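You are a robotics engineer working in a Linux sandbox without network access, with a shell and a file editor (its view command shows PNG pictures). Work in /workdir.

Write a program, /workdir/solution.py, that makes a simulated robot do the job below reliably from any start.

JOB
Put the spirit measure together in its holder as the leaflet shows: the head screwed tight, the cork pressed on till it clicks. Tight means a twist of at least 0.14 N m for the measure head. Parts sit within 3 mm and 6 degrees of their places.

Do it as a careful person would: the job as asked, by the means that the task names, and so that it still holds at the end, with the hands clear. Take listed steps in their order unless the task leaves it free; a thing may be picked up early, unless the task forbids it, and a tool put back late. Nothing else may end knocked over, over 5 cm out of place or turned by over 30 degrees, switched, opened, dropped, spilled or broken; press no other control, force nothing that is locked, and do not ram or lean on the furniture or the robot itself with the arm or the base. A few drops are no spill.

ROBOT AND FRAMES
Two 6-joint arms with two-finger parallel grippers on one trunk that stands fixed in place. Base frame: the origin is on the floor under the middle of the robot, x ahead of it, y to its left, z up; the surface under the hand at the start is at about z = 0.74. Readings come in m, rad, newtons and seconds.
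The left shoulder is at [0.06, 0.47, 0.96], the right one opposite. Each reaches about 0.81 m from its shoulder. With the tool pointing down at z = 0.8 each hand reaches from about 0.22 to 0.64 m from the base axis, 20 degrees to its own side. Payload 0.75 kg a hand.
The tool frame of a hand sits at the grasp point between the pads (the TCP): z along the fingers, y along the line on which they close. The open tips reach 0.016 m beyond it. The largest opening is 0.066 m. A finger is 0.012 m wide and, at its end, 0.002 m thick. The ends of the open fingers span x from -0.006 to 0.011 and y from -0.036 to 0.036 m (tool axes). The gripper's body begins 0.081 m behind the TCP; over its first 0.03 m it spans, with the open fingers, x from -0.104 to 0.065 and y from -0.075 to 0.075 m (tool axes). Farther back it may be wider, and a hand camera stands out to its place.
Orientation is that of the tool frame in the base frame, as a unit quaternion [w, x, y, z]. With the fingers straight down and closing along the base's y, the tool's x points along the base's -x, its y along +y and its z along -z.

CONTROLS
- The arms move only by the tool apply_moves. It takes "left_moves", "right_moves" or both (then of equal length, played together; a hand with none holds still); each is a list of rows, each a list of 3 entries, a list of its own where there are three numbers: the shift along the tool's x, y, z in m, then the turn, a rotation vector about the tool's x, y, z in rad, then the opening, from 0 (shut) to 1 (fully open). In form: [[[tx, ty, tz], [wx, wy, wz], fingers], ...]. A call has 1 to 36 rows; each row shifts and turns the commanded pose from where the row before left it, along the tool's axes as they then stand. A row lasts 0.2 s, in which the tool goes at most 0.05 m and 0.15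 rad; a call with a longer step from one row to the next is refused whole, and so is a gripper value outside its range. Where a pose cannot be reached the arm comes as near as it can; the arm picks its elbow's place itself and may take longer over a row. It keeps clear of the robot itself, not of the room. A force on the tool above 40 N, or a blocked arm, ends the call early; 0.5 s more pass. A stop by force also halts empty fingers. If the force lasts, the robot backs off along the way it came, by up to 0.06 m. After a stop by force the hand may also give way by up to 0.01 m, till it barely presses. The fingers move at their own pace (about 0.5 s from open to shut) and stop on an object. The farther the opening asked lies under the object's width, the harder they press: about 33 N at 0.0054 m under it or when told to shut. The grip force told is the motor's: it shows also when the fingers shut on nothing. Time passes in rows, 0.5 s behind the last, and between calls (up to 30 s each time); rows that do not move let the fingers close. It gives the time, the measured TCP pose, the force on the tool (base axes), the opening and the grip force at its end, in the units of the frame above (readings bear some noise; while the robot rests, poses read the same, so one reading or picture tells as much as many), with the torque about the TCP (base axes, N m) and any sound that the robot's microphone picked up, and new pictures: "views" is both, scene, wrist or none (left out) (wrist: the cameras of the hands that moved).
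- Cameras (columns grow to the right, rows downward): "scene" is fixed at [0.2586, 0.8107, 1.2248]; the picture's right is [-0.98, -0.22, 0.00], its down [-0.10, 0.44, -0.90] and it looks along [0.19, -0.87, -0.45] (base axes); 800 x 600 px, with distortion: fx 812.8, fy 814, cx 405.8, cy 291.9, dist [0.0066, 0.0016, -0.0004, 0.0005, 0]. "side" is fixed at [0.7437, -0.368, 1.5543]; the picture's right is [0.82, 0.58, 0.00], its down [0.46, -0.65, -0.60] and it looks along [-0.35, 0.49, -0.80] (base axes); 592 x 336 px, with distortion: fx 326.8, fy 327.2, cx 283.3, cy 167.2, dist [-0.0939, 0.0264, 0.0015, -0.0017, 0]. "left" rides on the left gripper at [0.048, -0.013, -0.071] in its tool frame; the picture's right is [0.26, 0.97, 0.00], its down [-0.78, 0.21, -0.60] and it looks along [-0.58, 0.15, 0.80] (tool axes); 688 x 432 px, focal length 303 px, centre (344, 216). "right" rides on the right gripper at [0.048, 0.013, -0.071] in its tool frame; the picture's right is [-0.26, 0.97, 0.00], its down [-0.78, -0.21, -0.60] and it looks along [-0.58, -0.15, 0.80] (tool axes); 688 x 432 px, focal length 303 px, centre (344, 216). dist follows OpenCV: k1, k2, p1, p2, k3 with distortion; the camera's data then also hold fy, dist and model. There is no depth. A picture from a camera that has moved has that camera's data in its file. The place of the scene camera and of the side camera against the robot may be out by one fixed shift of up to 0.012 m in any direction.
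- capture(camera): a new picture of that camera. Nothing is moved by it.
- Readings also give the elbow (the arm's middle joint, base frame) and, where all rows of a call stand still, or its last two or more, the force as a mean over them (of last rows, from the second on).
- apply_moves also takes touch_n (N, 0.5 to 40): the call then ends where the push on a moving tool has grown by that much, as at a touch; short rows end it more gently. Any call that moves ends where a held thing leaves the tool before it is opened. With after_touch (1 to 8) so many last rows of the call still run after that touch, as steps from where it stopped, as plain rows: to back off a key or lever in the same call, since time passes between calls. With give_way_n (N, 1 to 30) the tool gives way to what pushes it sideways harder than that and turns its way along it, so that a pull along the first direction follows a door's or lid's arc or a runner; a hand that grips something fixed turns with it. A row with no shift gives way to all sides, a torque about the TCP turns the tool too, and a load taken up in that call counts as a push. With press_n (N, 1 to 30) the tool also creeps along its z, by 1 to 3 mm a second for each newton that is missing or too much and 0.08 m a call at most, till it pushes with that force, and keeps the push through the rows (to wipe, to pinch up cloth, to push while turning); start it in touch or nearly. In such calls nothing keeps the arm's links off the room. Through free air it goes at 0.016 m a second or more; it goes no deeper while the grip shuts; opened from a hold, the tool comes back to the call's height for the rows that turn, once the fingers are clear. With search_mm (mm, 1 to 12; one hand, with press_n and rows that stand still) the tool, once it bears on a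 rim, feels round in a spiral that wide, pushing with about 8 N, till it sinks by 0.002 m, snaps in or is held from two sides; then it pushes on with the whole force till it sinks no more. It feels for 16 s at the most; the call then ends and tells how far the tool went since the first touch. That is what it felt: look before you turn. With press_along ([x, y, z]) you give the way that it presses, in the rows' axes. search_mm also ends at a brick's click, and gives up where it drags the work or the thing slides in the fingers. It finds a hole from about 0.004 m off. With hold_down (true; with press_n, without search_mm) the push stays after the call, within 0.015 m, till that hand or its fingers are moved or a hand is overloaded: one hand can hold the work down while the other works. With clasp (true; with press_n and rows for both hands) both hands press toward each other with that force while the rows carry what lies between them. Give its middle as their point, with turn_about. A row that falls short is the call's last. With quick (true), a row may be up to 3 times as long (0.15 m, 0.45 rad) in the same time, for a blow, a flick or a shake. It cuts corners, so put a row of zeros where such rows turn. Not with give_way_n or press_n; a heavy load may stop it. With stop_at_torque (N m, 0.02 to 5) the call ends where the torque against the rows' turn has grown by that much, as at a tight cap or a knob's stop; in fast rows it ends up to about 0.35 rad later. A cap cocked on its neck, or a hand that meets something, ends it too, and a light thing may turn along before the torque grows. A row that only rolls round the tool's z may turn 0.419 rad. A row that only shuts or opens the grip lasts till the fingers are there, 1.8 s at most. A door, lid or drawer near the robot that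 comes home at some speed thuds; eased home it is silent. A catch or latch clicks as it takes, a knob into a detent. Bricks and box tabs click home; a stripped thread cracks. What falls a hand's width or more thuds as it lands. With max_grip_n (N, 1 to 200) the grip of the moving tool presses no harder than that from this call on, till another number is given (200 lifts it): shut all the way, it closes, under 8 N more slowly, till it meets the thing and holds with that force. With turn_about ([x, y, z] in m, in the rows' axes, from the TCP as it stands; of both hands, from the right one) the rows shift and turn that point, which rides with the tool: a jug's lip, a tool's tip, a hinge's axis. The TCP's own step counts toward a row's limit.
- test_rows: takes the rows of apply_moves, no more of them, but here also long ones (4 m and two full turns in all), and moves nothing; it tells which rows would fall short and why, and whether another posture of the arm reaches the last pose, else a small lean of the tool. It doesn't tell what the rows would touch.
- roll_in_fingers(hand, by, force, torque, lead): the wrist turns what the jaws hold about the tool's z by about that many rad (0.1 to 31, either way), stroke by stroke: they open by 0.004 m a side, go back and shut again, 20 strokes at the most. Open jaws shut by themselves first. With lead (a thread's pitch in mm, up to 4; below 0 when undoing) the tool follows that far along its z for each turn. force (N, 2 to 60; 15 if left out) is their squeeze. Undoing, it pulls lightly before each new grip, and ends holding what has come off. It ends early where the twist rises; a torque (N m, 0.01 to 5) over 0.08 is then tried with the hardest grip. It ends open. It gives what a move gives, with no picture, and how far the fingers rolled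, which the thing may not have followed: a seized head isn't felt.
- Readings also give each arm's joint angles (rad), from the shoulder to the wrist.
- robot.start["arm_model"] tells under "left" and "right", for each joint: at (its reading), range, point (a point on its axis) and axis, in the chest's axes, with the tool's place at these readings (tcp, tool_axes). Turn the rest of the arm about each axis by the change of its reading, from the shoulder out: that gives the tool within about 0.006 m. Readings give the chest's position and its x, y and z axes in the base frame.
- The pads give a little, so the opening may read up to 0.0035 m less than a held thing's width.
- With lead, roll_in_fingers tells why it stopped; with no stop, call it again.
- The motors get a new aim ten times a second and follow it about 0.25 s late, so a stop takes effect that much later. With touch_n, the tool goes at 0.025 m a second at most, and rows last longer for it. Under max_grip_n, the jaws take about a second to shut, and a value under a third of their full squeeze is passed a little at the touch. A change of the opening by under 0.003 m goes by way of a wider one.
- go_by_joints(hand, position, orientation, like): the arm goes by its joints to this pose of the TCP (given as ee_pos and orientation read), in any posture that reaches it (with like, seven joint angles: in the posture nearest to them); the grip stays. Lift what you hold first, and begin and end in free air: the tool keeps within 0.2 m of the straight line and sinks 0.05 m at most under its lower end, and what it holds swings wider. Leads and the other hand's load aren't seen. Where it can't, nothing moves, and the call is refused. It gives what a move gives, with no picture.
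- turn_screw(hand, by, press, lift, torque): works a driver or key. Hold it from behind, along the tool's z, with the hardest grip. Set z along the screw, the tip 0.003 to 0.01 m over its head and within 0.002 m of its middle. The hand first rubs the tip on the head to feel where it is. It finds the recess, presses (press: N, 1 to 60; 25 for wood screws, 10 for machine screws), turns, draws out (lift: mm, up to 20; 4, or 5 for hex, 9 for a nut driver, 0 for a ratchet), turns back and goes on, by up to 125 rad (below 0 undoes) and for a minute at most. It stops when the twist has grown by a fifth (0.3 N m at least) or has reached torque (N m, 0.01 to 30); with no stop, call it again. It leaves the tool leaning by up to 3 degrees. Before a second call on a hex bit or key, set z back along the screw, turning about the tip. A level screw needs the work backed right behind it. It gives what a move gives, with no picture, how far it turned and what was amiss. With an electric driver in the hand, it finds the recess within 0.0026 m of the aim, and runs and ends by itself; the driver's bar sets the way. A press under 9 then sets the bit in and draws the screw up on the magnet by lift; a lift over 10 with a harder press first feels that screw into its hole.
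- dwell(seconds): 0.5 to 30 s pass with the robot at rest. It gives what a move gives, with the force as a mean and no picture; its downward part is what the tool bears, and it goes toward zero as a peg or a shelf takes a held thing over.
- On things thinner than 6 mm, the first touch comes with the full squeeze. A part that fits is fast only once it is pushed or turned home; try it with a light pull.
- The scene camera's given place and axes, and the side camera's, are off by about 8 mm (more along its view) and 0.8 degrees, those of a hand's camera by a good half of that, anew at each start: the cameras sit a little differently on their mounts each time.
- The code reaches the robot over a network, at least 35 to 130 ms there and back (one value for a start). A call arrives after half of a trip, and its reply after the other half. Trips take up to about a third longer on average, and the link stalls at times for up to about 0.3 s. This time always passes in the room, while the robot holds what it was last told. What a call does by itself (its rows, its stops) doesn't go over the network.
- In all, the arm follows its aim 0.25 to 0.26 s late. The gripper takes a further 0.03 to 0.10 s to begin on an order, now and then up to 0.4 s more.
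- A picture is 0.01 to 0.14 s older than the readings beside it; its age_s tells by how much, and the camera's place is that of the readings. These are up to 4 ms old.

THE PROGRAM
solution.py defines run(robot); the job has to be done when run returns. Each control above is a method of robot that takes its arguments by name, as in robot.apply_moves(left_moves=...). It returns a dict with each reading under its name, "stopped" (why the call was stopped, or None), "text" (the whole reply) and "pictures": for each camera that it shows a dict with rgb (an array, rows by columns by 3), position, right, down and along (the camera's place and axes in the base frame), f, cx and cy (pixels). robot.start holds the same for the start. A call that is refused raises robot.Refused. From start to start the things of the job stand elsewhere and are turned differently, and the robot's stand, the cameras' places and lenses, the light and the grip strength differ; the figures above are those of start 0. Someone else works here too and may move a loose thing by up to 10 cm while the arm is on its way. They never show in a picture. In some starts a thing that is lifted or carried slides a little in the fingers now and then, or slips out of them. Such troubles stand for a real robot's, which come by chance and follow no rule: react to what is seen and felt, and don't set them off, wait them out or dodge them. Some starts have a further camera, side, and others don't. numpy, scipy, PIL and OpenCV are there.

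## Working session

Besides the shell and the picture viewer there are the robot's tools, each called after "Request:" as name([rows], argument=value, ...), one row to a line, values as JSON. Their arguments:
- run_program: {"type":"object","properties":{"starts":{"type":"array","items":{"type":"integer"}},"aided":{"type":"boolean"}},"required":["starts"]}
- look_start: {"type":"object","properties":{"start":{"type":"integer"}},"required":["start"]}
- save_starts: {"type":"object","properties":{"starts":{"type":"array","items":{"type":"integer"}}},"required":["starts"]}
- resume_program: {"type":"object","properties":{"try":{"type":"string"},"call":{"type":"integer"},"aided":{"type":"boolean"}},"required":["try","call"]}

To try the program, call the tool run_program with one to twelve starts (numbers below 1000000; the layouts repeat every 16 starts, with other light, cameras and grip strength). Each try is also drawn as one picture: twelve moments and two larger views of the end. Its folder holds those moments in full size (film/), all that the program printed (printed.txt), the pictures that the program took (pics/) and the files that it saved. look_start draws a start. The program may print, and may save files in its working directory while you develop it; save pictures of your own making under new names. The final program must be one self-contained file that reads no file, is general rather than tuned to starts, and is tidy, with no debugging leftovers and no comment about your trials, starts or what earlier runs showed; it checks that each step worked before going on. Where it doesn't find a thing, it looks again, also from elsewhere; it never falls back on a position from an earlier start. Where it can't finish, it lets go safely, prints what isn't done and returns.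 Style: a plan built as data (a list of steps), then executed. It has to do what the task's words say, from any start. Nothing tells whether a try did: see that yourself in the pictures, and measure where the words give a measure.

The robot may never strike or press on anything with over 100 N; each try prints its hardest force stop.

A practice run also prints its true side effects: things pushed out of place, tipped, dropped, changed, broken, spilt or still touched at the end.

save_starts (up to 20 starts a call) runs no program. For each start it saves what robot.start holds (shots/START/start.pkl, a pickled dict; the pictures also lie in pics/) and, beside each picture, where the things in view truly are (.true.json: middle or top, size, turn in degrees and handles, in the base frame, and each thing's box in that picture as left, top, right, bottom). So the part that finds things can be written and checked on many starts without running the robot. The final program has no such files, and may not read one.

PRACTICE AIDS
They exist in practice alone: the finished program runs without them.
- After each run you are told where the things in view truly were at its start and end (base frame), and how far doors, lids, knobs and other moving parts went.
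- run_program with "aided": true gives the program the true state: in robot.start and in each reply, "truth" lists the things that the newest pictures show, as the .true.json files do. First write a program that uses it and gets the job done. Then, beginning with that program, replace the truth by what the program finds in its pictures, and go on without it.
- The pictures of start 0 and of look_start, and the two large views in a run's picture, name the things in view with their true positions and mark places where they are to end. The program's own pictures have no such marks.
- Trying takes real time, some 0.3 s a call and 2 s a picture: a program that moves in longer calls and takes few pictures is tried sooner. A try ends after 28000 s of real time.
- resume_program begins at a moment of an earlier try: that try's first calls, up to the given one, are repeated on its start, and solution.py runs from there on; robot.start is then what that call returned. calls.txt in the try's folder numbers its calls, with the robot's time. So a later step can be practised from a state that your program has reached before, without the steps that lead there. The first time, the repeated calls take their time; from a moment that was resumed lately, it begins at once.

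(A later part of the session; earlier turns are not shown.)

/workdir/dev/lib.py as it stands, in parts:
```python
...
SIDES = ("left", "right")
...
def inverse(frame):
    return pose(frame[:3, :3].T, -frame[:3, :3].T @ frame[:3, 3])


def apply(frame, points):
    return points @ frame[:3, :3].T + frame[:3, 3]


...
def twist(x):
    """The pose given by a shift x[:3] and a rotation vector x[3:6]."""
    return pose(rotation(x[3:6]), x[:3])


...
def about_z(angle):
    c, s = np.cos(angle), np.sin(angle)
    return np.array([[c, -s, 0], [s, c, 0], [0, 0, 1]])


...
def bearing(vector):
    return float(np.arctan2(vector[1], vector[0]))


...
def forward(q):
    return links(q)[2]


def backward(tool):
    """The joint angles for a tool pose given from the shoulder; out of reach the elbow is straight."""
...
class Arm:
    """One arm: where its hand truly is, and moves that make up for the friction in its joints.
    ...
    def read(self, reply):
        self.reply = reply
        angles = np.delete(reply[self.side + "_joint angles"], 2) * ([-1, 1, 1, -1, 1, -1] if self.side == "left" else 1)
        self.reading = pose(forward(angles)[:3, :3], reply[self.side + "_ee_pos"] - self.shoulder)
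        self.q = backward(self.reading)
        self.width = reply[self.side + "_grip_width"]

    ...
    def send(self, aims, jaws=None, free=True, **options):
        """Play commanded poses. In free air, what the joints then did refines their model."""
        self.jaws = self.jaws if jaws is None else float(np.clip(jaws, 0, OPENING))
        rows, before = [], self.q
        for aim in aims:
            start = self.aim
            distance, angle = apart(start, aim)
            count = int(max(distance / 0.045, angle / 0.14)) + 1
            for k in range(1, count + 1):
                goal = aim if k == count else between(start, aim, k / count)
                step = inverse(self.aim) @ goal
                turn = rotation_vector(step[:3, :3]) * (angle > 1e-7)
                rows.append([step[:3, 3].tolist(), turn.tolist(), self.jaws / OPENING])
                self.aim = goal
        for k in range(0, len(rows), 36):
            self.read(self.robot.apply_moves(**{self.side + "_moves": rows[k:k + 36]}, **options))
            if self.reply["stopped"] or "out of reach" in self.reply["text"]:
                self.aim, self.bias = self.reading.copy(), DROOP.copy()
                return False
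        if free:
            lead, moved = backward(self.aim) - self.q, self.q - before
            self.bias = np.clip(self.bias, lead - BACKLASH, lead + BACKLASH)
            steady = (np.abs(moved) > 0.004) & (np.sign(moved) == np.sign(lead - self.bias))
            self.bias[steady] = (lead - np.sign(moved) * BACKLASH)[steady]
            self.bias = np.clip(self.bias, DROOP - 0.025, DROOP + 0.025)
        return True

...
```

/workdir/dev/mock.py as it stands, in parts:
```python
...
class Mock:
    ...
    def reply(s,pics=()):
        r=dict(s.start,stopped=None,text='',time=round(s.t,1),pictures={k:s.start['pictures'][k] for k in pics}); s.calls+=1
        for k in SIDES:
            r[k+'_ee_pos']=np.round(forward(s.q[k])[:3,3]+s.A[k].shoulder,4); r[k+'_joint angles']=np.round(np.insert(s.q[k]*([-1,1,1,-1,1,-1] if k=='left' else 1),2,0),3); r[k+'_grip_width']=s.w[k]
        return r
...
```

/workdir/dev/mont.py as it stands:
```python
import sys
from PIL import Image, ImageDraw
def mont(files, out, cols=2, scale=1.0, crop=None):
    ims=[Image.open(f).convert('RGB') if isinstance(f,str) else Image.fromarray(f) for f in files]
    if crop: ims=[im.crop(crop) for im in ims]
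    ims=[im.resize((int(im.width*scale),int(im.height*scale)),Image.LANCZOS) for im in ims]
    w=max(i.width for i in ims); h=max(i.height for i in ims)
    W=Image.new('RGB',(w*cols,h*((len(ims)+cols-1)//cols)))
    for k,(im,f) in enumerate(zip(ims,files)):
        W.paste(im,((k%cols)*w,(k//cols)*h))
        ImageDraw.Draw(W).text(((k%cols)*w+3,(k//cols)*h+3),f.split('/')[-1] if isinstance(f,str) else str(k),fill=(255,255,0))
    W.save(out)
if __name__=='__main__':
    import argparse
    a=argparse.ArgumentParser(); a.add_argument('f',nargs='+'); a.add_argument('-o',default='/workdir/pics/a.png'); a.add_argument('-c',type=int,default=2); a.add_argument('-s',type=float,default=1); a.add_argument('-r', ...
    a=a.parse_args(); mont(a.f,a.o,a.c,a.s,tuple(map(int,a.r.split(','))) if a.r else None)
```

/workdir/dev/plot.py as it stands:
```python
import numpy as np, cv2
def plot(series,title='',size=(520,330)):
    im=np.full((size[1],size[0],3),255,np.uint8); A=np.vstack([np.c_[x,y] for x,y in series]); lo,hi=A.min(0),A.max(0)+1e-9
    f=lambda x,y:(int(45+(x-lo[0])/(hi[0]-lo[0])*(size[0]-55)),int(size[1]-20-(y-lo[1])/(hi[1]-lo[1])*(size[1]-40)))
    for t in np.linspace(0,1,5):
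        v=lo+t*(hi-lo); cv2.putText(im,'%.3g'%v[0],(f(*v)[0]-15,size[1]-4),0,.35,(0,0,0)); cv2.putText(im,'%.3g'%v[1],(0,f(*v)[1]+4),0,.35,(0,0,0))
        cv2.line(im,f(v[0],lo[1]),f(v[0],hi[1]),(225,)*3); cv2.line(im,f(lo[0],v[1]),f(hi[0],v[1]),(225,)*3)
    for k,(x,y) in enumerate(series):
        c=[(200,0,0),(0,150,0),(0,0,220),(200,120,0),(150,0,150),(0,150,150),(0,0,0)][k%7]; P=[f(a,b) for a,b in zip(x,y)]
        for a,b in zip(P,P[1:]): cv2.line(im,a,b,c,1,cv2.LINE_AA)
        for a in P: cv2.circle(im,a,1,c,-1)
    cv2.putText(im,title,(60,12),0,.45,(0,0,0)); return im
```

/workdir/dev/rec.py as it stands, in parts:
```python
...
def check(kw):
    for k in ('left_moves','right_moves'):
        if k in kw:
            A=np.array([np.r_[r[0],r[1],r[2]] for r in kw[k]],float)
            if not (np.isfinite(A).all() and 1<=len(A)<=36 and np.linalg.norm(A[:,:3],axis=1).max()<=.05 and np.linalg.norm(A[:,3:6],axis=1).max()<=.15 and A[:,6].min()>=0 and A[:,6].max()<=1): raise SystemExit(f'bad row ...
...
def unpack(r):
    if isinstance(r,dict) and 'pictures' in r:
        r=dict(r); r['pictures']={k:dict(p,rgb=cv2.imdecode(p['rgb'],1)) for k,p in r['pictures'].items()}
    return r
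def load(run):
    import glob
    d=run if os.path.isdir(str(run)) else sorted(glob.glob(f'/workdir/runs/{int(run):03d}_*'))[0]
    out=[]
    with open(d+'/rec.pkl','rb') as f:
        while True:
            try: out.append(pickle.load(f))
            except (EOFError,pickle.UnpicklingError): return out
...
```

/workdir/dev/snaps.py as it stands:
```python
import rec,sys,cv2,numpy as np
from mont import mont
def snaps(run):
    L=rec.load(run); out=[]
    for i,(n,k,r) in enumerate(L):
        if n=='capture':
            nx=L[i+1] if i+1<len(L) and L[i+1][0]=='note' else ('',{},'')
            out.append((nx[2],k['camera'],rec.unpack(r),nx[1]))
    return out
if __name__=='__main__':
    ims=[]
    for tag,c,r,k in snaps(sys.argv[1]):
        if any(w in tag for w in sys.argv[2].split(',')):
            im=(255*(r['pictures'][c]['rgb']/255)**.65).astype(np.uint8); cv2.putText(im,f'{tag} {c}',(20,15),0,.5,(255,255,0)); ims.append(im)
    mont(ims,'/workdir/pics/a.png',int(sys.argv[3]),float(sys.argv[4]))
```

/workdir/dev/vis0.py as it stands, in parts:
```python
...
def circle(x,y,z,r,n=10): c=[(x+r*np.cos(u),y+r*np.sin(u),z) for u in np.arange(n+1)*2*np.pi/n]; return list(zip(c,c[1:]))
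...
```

View /workdir/pics/b.png

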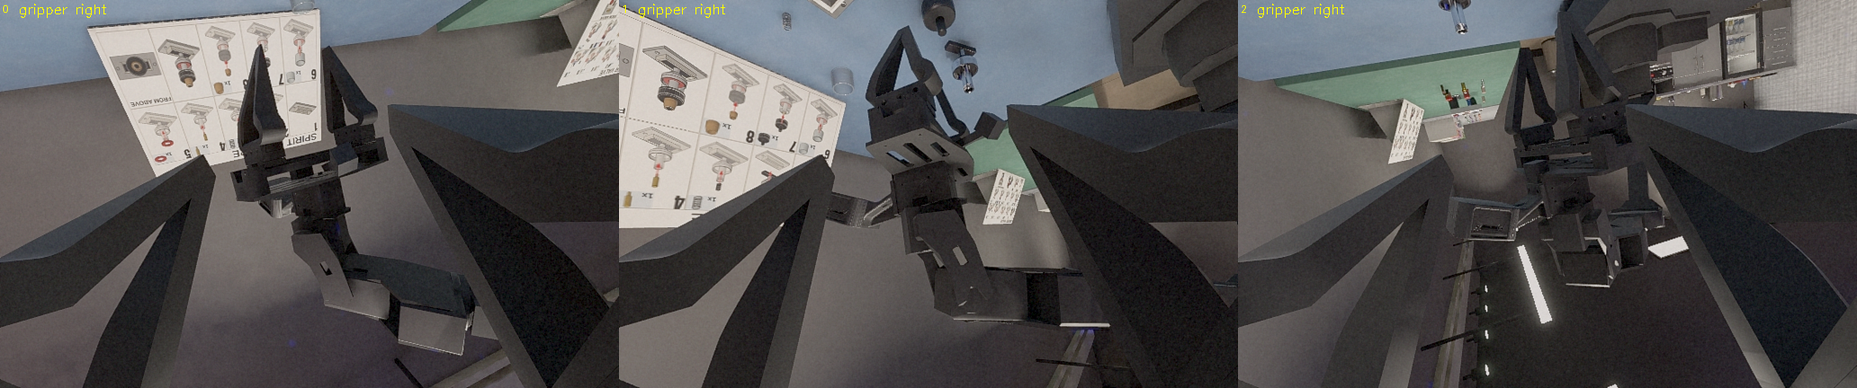

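View /workdir/pics/a.png

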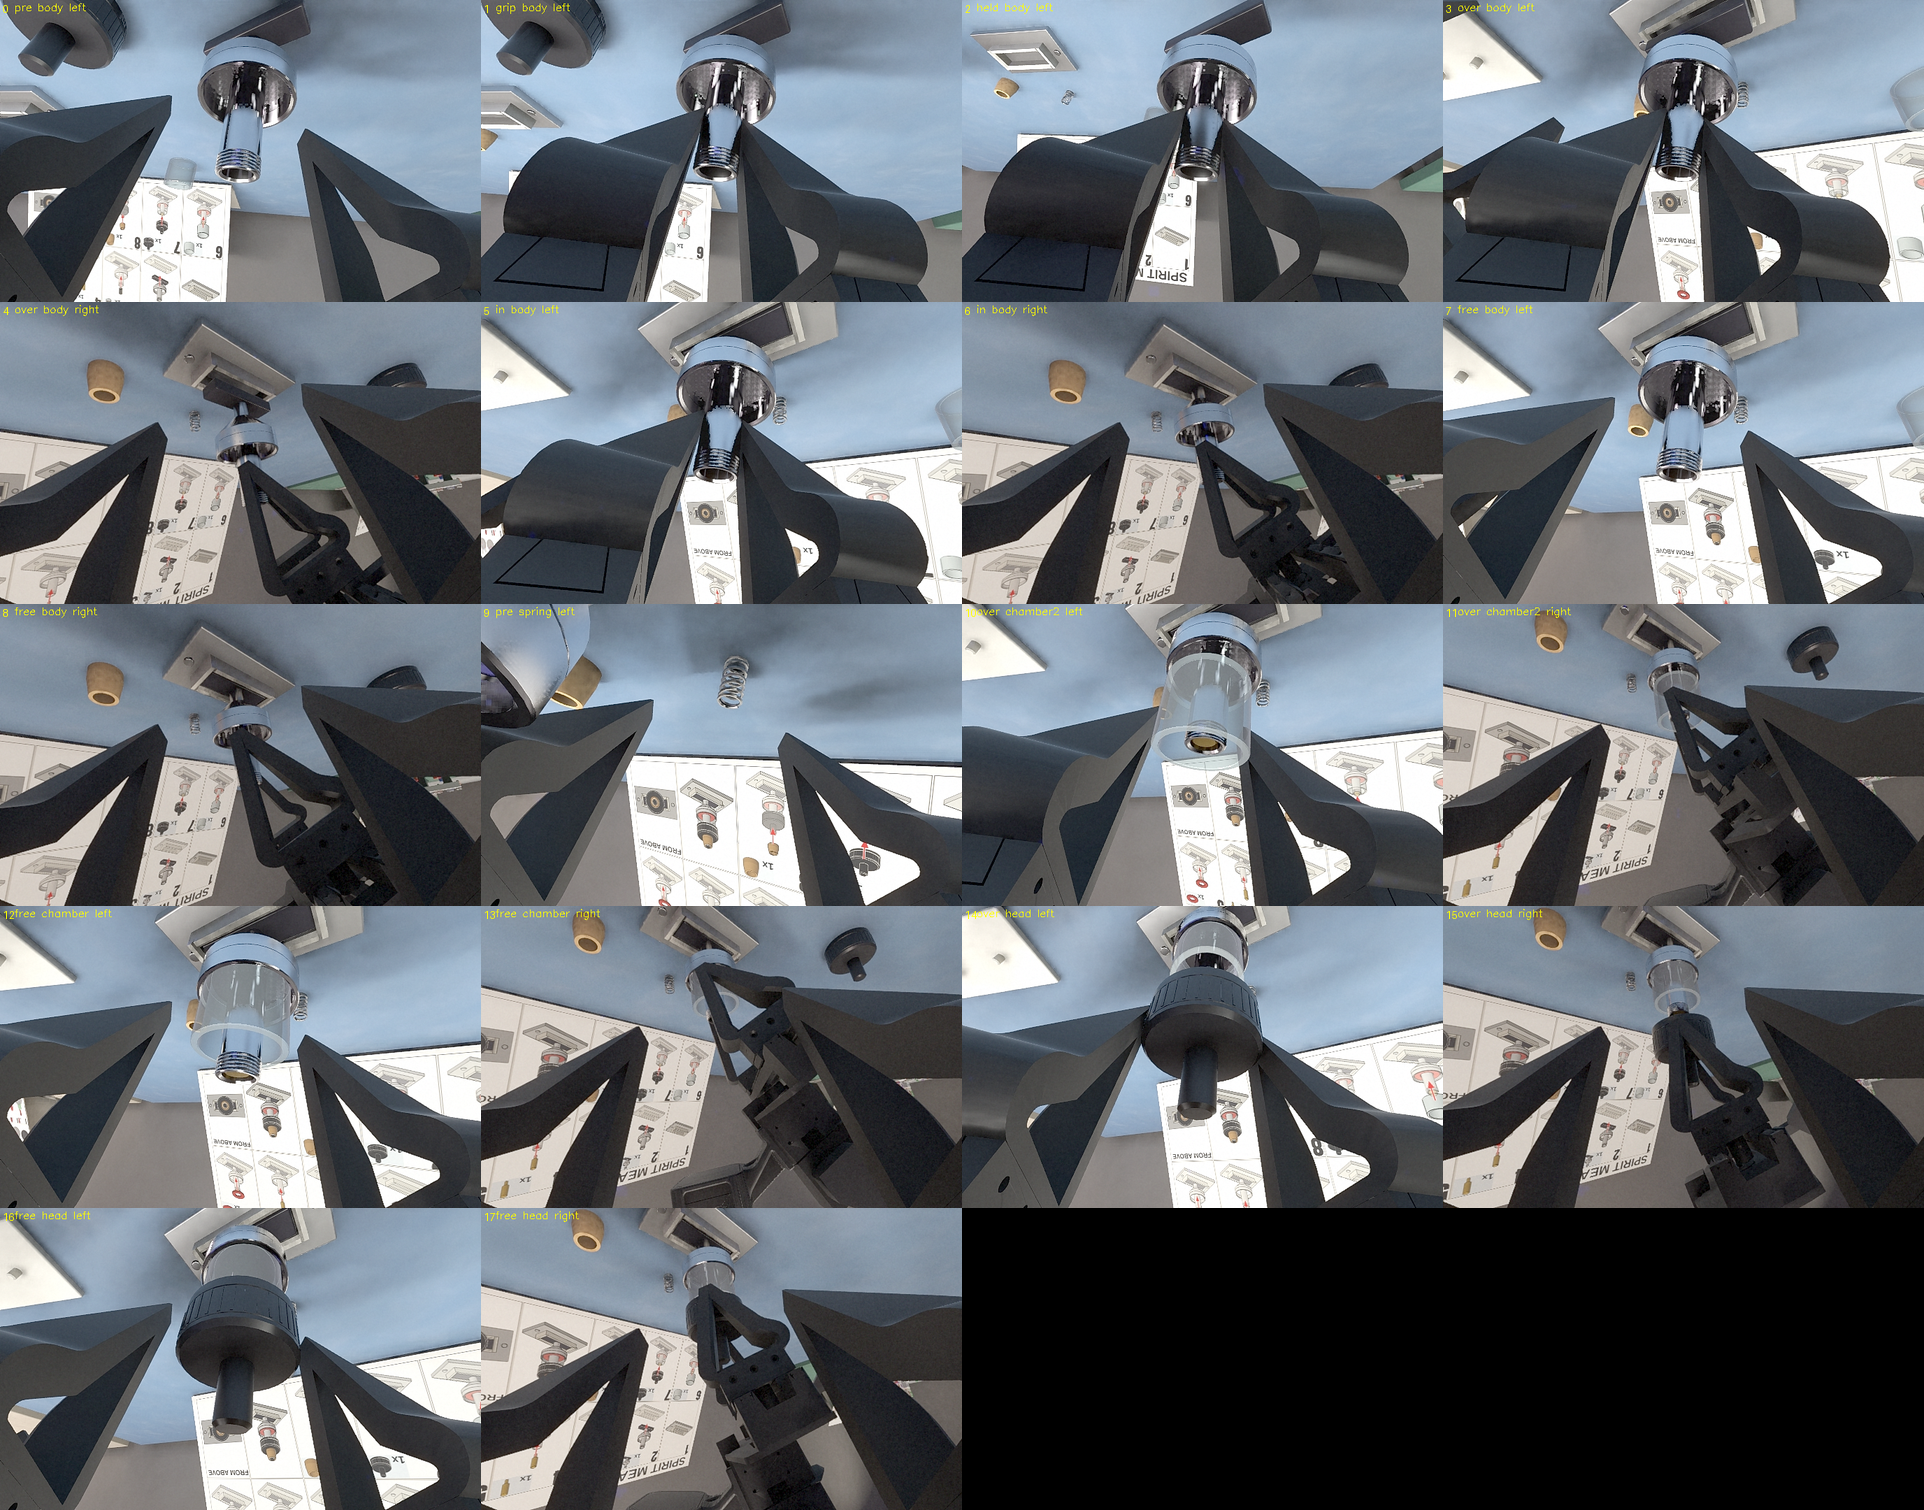

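```bash
cd /workdir/runs/010_start0; ls -l --time-style=full-iso pics/*.png solution.py film.png printed.txt | awk '{print substr($7,1,11), $9}' | sort | awk 'NR%3==1' | tr '\n' ';'; echo; cd /workdir/dev; python - <<'E'
import rec,numpy as np
from lib import *
np.set_printoptions(precision=1,suppress=True,linewidth=200)
L=[e for e in rec.load(10) if e[0]!='note']
for a,b in ((14,31),(199,212),(214,227)):
  for i in range(a,b):
    n,k,r=L[i]
    if n!='apply_moves' or 'left_moves' not in k: continue
    R=forward(np.delete(r['left_joint angles'],2)*[-1,1,1,-1,1,-1])[:3,:3]; p=L[i-1][2]
    d=R@np.sum([x[0] for x in k['left_moves']],0); B=about_z(bearing(r['left_ee_pos']-np.array([.06,.47,0])))
    print(i,len(k['left_moves']),r['time'],'cmd',B.T@d*1e3,'moved',B.T@(np.array(r['left_ee_pos'])-p['left_ee_pos'])*1e3,'dq',(np.delete(np.subtract(r['left_joint angles'],p['left_joint angles']),2)*1e3))
  print()
E
```

```text
00:00:00.00 film.png;00:00:00.00 pics/000_scene.png;00:00:00.00 pics/006_right.png;00:00:00.00 pics/011_side.png;00:00:00.00 pics/043_left.png;00:00:00.00 pics/063_left.png;00:00:00.00 pics/068_right.png;00:00:00.00 pics/098_left.png;00:00:00.00 pics/117_left.png;00:00:00.00 pics/122_right.png;00:00:00.00 pics/150_right.png;00:00:00.00 pics/166_right.png;00:00:00.00 pics/176_left.png;00:00:00.00 pics/204_right.png;00:00:00.00 pics/212_right.png;00:00:00.00 pics/221_left.png;00:00:00.00 pics/249_left.png;00:00:00.00 pics/264_right.png;00:00:00.00 pics/272_left.png;00:00:00.00 pics/276_right.png;00:00:00.00 pics/301_left.png;00:00:00.00 pics/316_left.png;00:00:00.00 pics/320_right.png;00:00:00.00 pics/324_scene.png;
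14 4 27.9 cmd [  1.2   0.2 -12.2] moved [  1.   -0.2 -12.3] dq [ -4.  38.   7.  14. -43. -14.]
15 2 28.9 cmd [4.  0.9 3.7] moved [-1.6  0.4 -0.7] dq [-1.  0. -2.  3.  8. -3.]
16 2 29.9 cmd [ 0.7 -0.1  0. ] moved [1.9 0.1 1.2] dq [ 0.  0. -5.  0.  2.  0.]
17 2 30.9 cmd [ 0.3 -1.1  5.4] moved [-1.5  0.2 -0.2] dq [ 0.  2. -6.  0. 21.  1.]
18 2 32.0 cmd [-3.8 -0.1 -1.1] moved [-0.3 -0.  -0.1] dq [ 0. -2.  0.  0.  0.  0.]
19 2 33.0 cmd [-0.5 -0.2 -3.1] moved [ 0.9 -0.   0. ] dq [  0.   0.   6.  -3. -14.   2.]
20 2 34.0 cmd [ 4.  -0.3  4.7] moved [-1.7 -0.1 -0.4] dq [ 0.  0. -2.  0. 12.  4.]
21 2 35.1 cmd [-3.8 -0.1 -7.1] moved [ 2.5 -0.2  0.7] dq [  0.   0.   3.  -2. -19.   0.]
22 7 37.1 cmd [ -1.5  -0.8 -33. ] moved [ -1.4  -1.2 -29.3] dq [   5.   83.   30.  -54. -119.   62.]
23 2 38.1 cmd [5.  1.4 1.2] moved [ 1.1 -0.4 -2.2] dq [  0.  10.  -7.  14.   2. -19.]
24 2 39.2 cmd [1.5 1.4 5.2] moved [-1.8  1.4 -0.3] dq [ -5.   0.  -5.  21.  21. -24.]
25 2 40.2 cmd [1.3 0.  1.1] moved [2.4 0.4 1.4] dq [ 0.  0. -7.  0.  4. -2.]
26 2 41.2 cmd [-4.  -1.3  3.6] moved [-0.8  0.2  0.4] dq [ 0. -2.  0.  0.  7.  0.]
27 2 42.3 cmd [-0.2 -0.7  0.3] moved [-0.4  0.1  0.2] dq [ 0. -2.  0. -2.  1.  4.]
28 2 43.3 cmd [ 3.3 -0.9 -1.2] moved [ 0.3 -1.1  0.3] dq [ 3.  0.  0. -9.  0. 14.]
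29 2 44.3 cmd [-6.4  1.6 -9.1] moved [-0.8 -0.2 -1.4] dq [  0.   0.  16. -10. -31.   8.]
30 2 45.4 cmd [4.2 0.6 0.8] moved [-0.4  0.  -0.5] dq [-2.  2.  0.  5.  0. -7.]

199 2 265.0 cmd [ 0.  -0.4  0.6] moved [-0.6 -1.5 -0.4] dq [ 3.  0.  1. -2.  2.  5.]
200 2 266.1 cmd [ 0.1  2.1 -0.3] moved [-0.1  0.  -0.1] dq [0. 0. 0. 0. 0. 0.]
201 2 267.1 cmd [ 0.   0.9 -2.8] moved [-0.   0.5 -0.2] dq [-2.  0.  0.  2.  0. -5.]
202 2 268.1 cmd [2.9 0.4 3.4] moved [-0.   0.3  0.4] dq [-1.  0. -3.  0.  7. -2.]
203 7 270.1 cmd [ -1.8   0.4 -37.1] moved [  0.   -0.1 -29.9] dq [  0.  56.   9.   2. -70.   0.]
204 2 271.2 cmd [-0.5  0.2 -1.3] moved [-0.   0.3 -1.2] dq [ 0.  2. -2.  0.  0.  0.]
205 2 272.2 cmd [ 2.7 -2.3  3.1] moved [ 3.4 -0.1  2.7] dq [  0.   3. -12.  -2.   4.   2.]
206 2 273.3 cmd [-0.8  0.7  7.5] moved [-2.4  0.1 -1.2] dq [ 0.  0. -2.  0. 14.  0.]
207 2 274.3 cmd [-0.4 -0.2 -1.3] moved [-0.   0.1  0. ] dq [0. 0. 0. 0. 0. 0.]
208 2 275.3 cmd [-0.2 -0.4 -1.7] moved [ 0.  -0.1  0.1] dq [0. 0. 0. 0. 0. 2.]
209 2 276.4 cmd [-0.1 -0.  -1. ] moved [-0.1 -0.   0. ] dq [0. 0. 0. 0. 0. 0.]
210 2 277.4 cmd [-0.2  0.1 -1.3] moved [0.6 0.2 0.4] dq [ 0.  0.  2.  0. -6.  0.]
211 2 278.4 cmd [-0.3 -0.1 -0.4] moved [-0.2 -0.1 -0.2] dq [ 0.  0.  0.  0. -1.  0.]
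Traceback (most recent call last):
  File "<stdin>", line 11, in <module>
KeyError: 'left_ee_pos'
```

```bash
cd /workdir/dev; cat > ident.py <<'E'
import rec,numpy as np,pickle
from lib import *
from plot import plot
from mont import mont
np.set_printoptions(precision=1,suppress=True,linewidth=200)
def trace(run,side):
    L=[e for e in rec.load(run) if e[0]!='note']
    class Rb: start=rec.unpack(L[0][2])
    a=Arm(Rb,side); out=[]
    for i,(n,k,r) in enumerate(L):
        if n!='apply_moves' or side+'_moves' not in k: continue
        C=[]
        for t,w,g in k[side+'_moves']: a.aim=a.aim@twist(np.r_[t,w]); C.append(backward(a.aim))
        q0=a.q; t0=a.reply['time']; a.read(r); lost=bool(r['stopped'] or 'out of reach' in r['text'])
        out.append(dict(i=i,C=np.array(C),q0=q0,q=a.q,dt=r['time']-t0,rot=any(np.any(x[1]) for x in k[side+'_moves']),lost=lost,F=r[side+'_contact_force']))
        if lost: a.aim=a.reading.copy()
    return out
if __name__=='__main__':
    D=trace(10,'left'); ims=[]
    n=np.array([d['i'] for d in D]); E=np.array([d['C'][-1]-d['q'] for d in D])*1e3; M=np.array([d['q']-d['q0'] for d in D])*1e3
    ok=(n<62)|(n>190); n=np.arange(ok.sum()); E=np.clip(E[ok],-45,45); M=M[ok]
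    for j in range(5):
        im=plot([(n,E[:,j])],f'lead {j}',(1900,330)); lo,hi=E[:,j].min(),E[:,j].max()
        for x,e,m in zip(n,E[:,j],M[:,j]):
            if abs(m)>1.5: cv2.circle(im,(int(45+x/n[-1]*1845),int(310-(e-lo)/(hi-lo)*290)),4 if abs(m)<15 else 7,(0,160,0) if m>0 else (0,0,255),2)
        ims.append(im)
    mont(ims,'../pics/a.png',1)
E
python ident.py
```

```text
(no output)
```

View /workdir/pics/a.png

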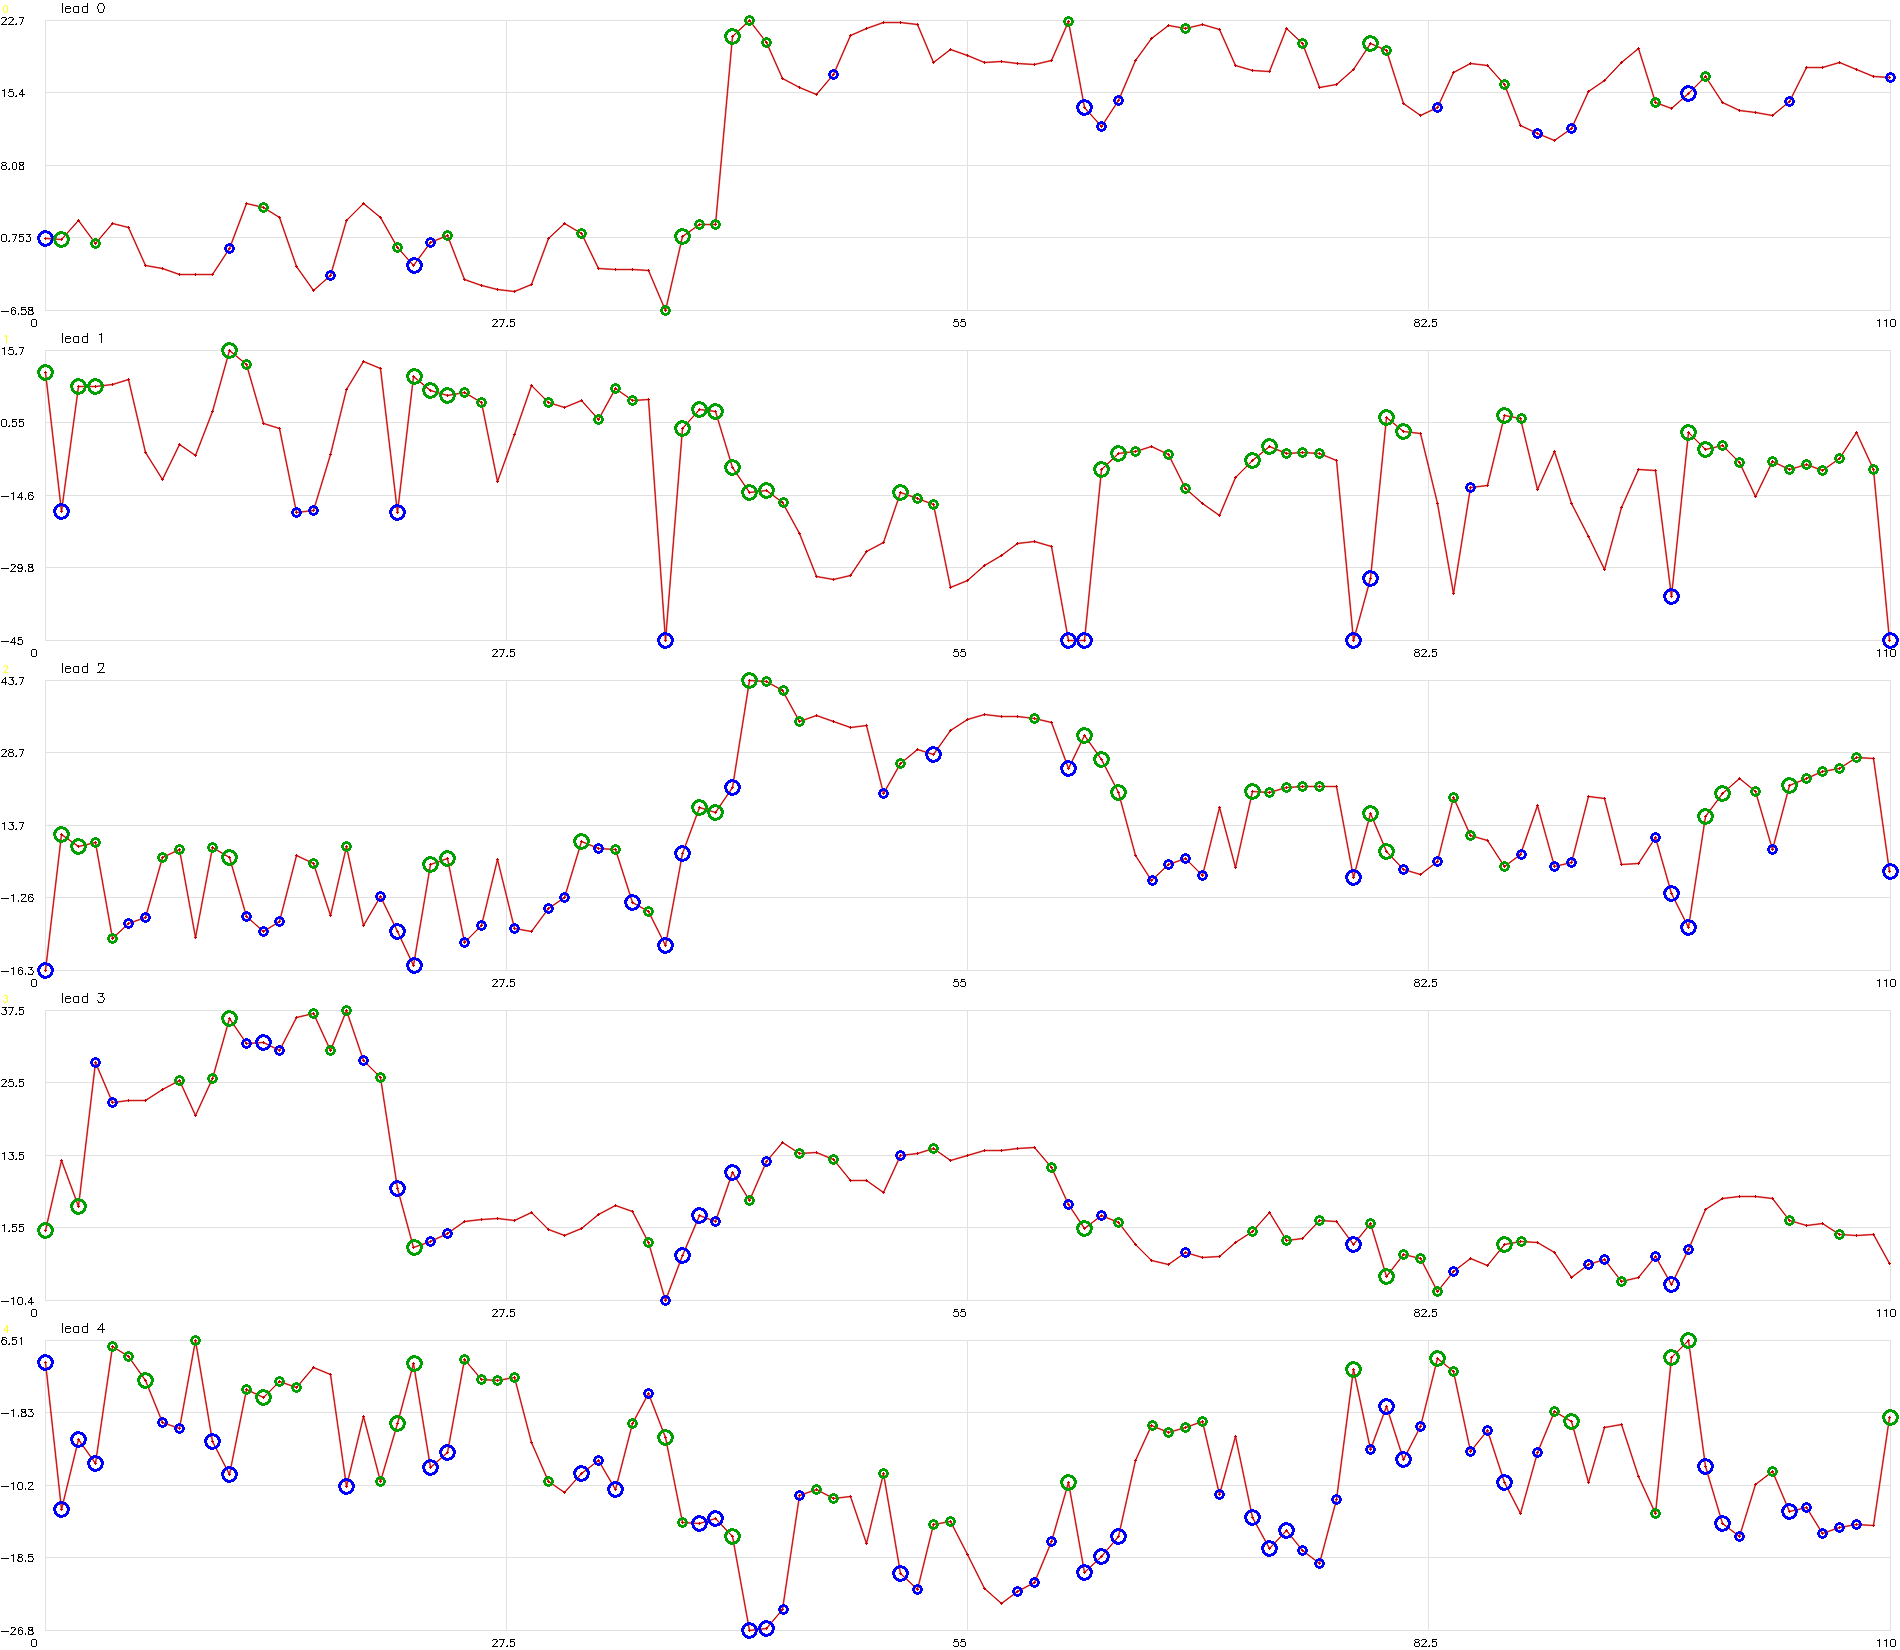

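```bash
cd /workdir/dev; cat > grip1.py <<'E'
from snaps import *
from lib import *
import itertools
def box(x,y,z): 
    C=np.array(list(itertools.product(x,y,z)),float); return [(C[i],C[j]) for i in range(8) for j in range(i) if bin(i^j).count('1')==1]
def model(side,w):
    s=-1 if side=='left' else 1; E=[]
    E+=[(a,b,(255,0,0)) for a,b in box((-36,24),(-75,75),(-106,-81))]
    E+=[(a,b,(0,255,0)) for a,b in box((38,66),(s*15-15,s*15+15),(-98,-68))]
    E+=[(a,b,(0,255,255)) for a,b in box((-108,-58),(-23,23),(-150,-102))]
    E+=[(a,b,(255,0,255)) for a,b in box((-30,30),(-28,28),(-215,-106))]
    sec=[(17,-1.5,8.5,0,2.2),(-30,-19,18,4.5,22),(-52,-27,28,7,32),(-81,-34,24,10,36)]
    for sg in (-1,1):
        R=[np.array([(x,sg*(w*500+y),z) for x,y in ((x0,y0),(x1,y0),(x1,y1),(x0,y1))]) for z,x0,x1,y0,y1 in sec]
        for r in R: E+=[(r[i],r[i-1],(255,255,0)) for i in range(4)]
        for r,r2 in zip(R,R[1:]): E+=[(r[i],r2[i],(255,255,0)) for i in range(4)]
    return E
ims=[]
for tag,c,r,k in snaps(10):
    if c in SIDES and (tag=='gripper' or (tag,c) in (('free chamber','right'),('over head','right'),('end','left'))):
        o='left' if c=='right' else 'right'; M=inverse(k['pose'])@k['tools'][o]; im=cv2.resize((255*(r['pictures'][c]['rgb']/255)**.5).astype(np.uint8),None,fx=2,fy=2,interpolation=cv2.INTER_CUBIC); U=[]
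        for a,b,col in model(o,k['widths'][o]):
            P=apply(M,np.array([a,b])*1e-3); u=(P[:,:2]/P[:,2:]*303.2+[344,216])*2; U.append(u)
            if P[:,2].min()>.01: cv2.line(im,tuple(u[0].astype(int)),tuple(u[1].astype(int)),col,1,cv2.LINE_AA)
        x=int(np.clip(np.median(np.vstack(U)[:,0])-320,0,1376-640)); ims.append(im[:,x:x+640])
mont(ims,'../pics/a.png',3)
E
python grip1.py
```

```text
(no output)
```

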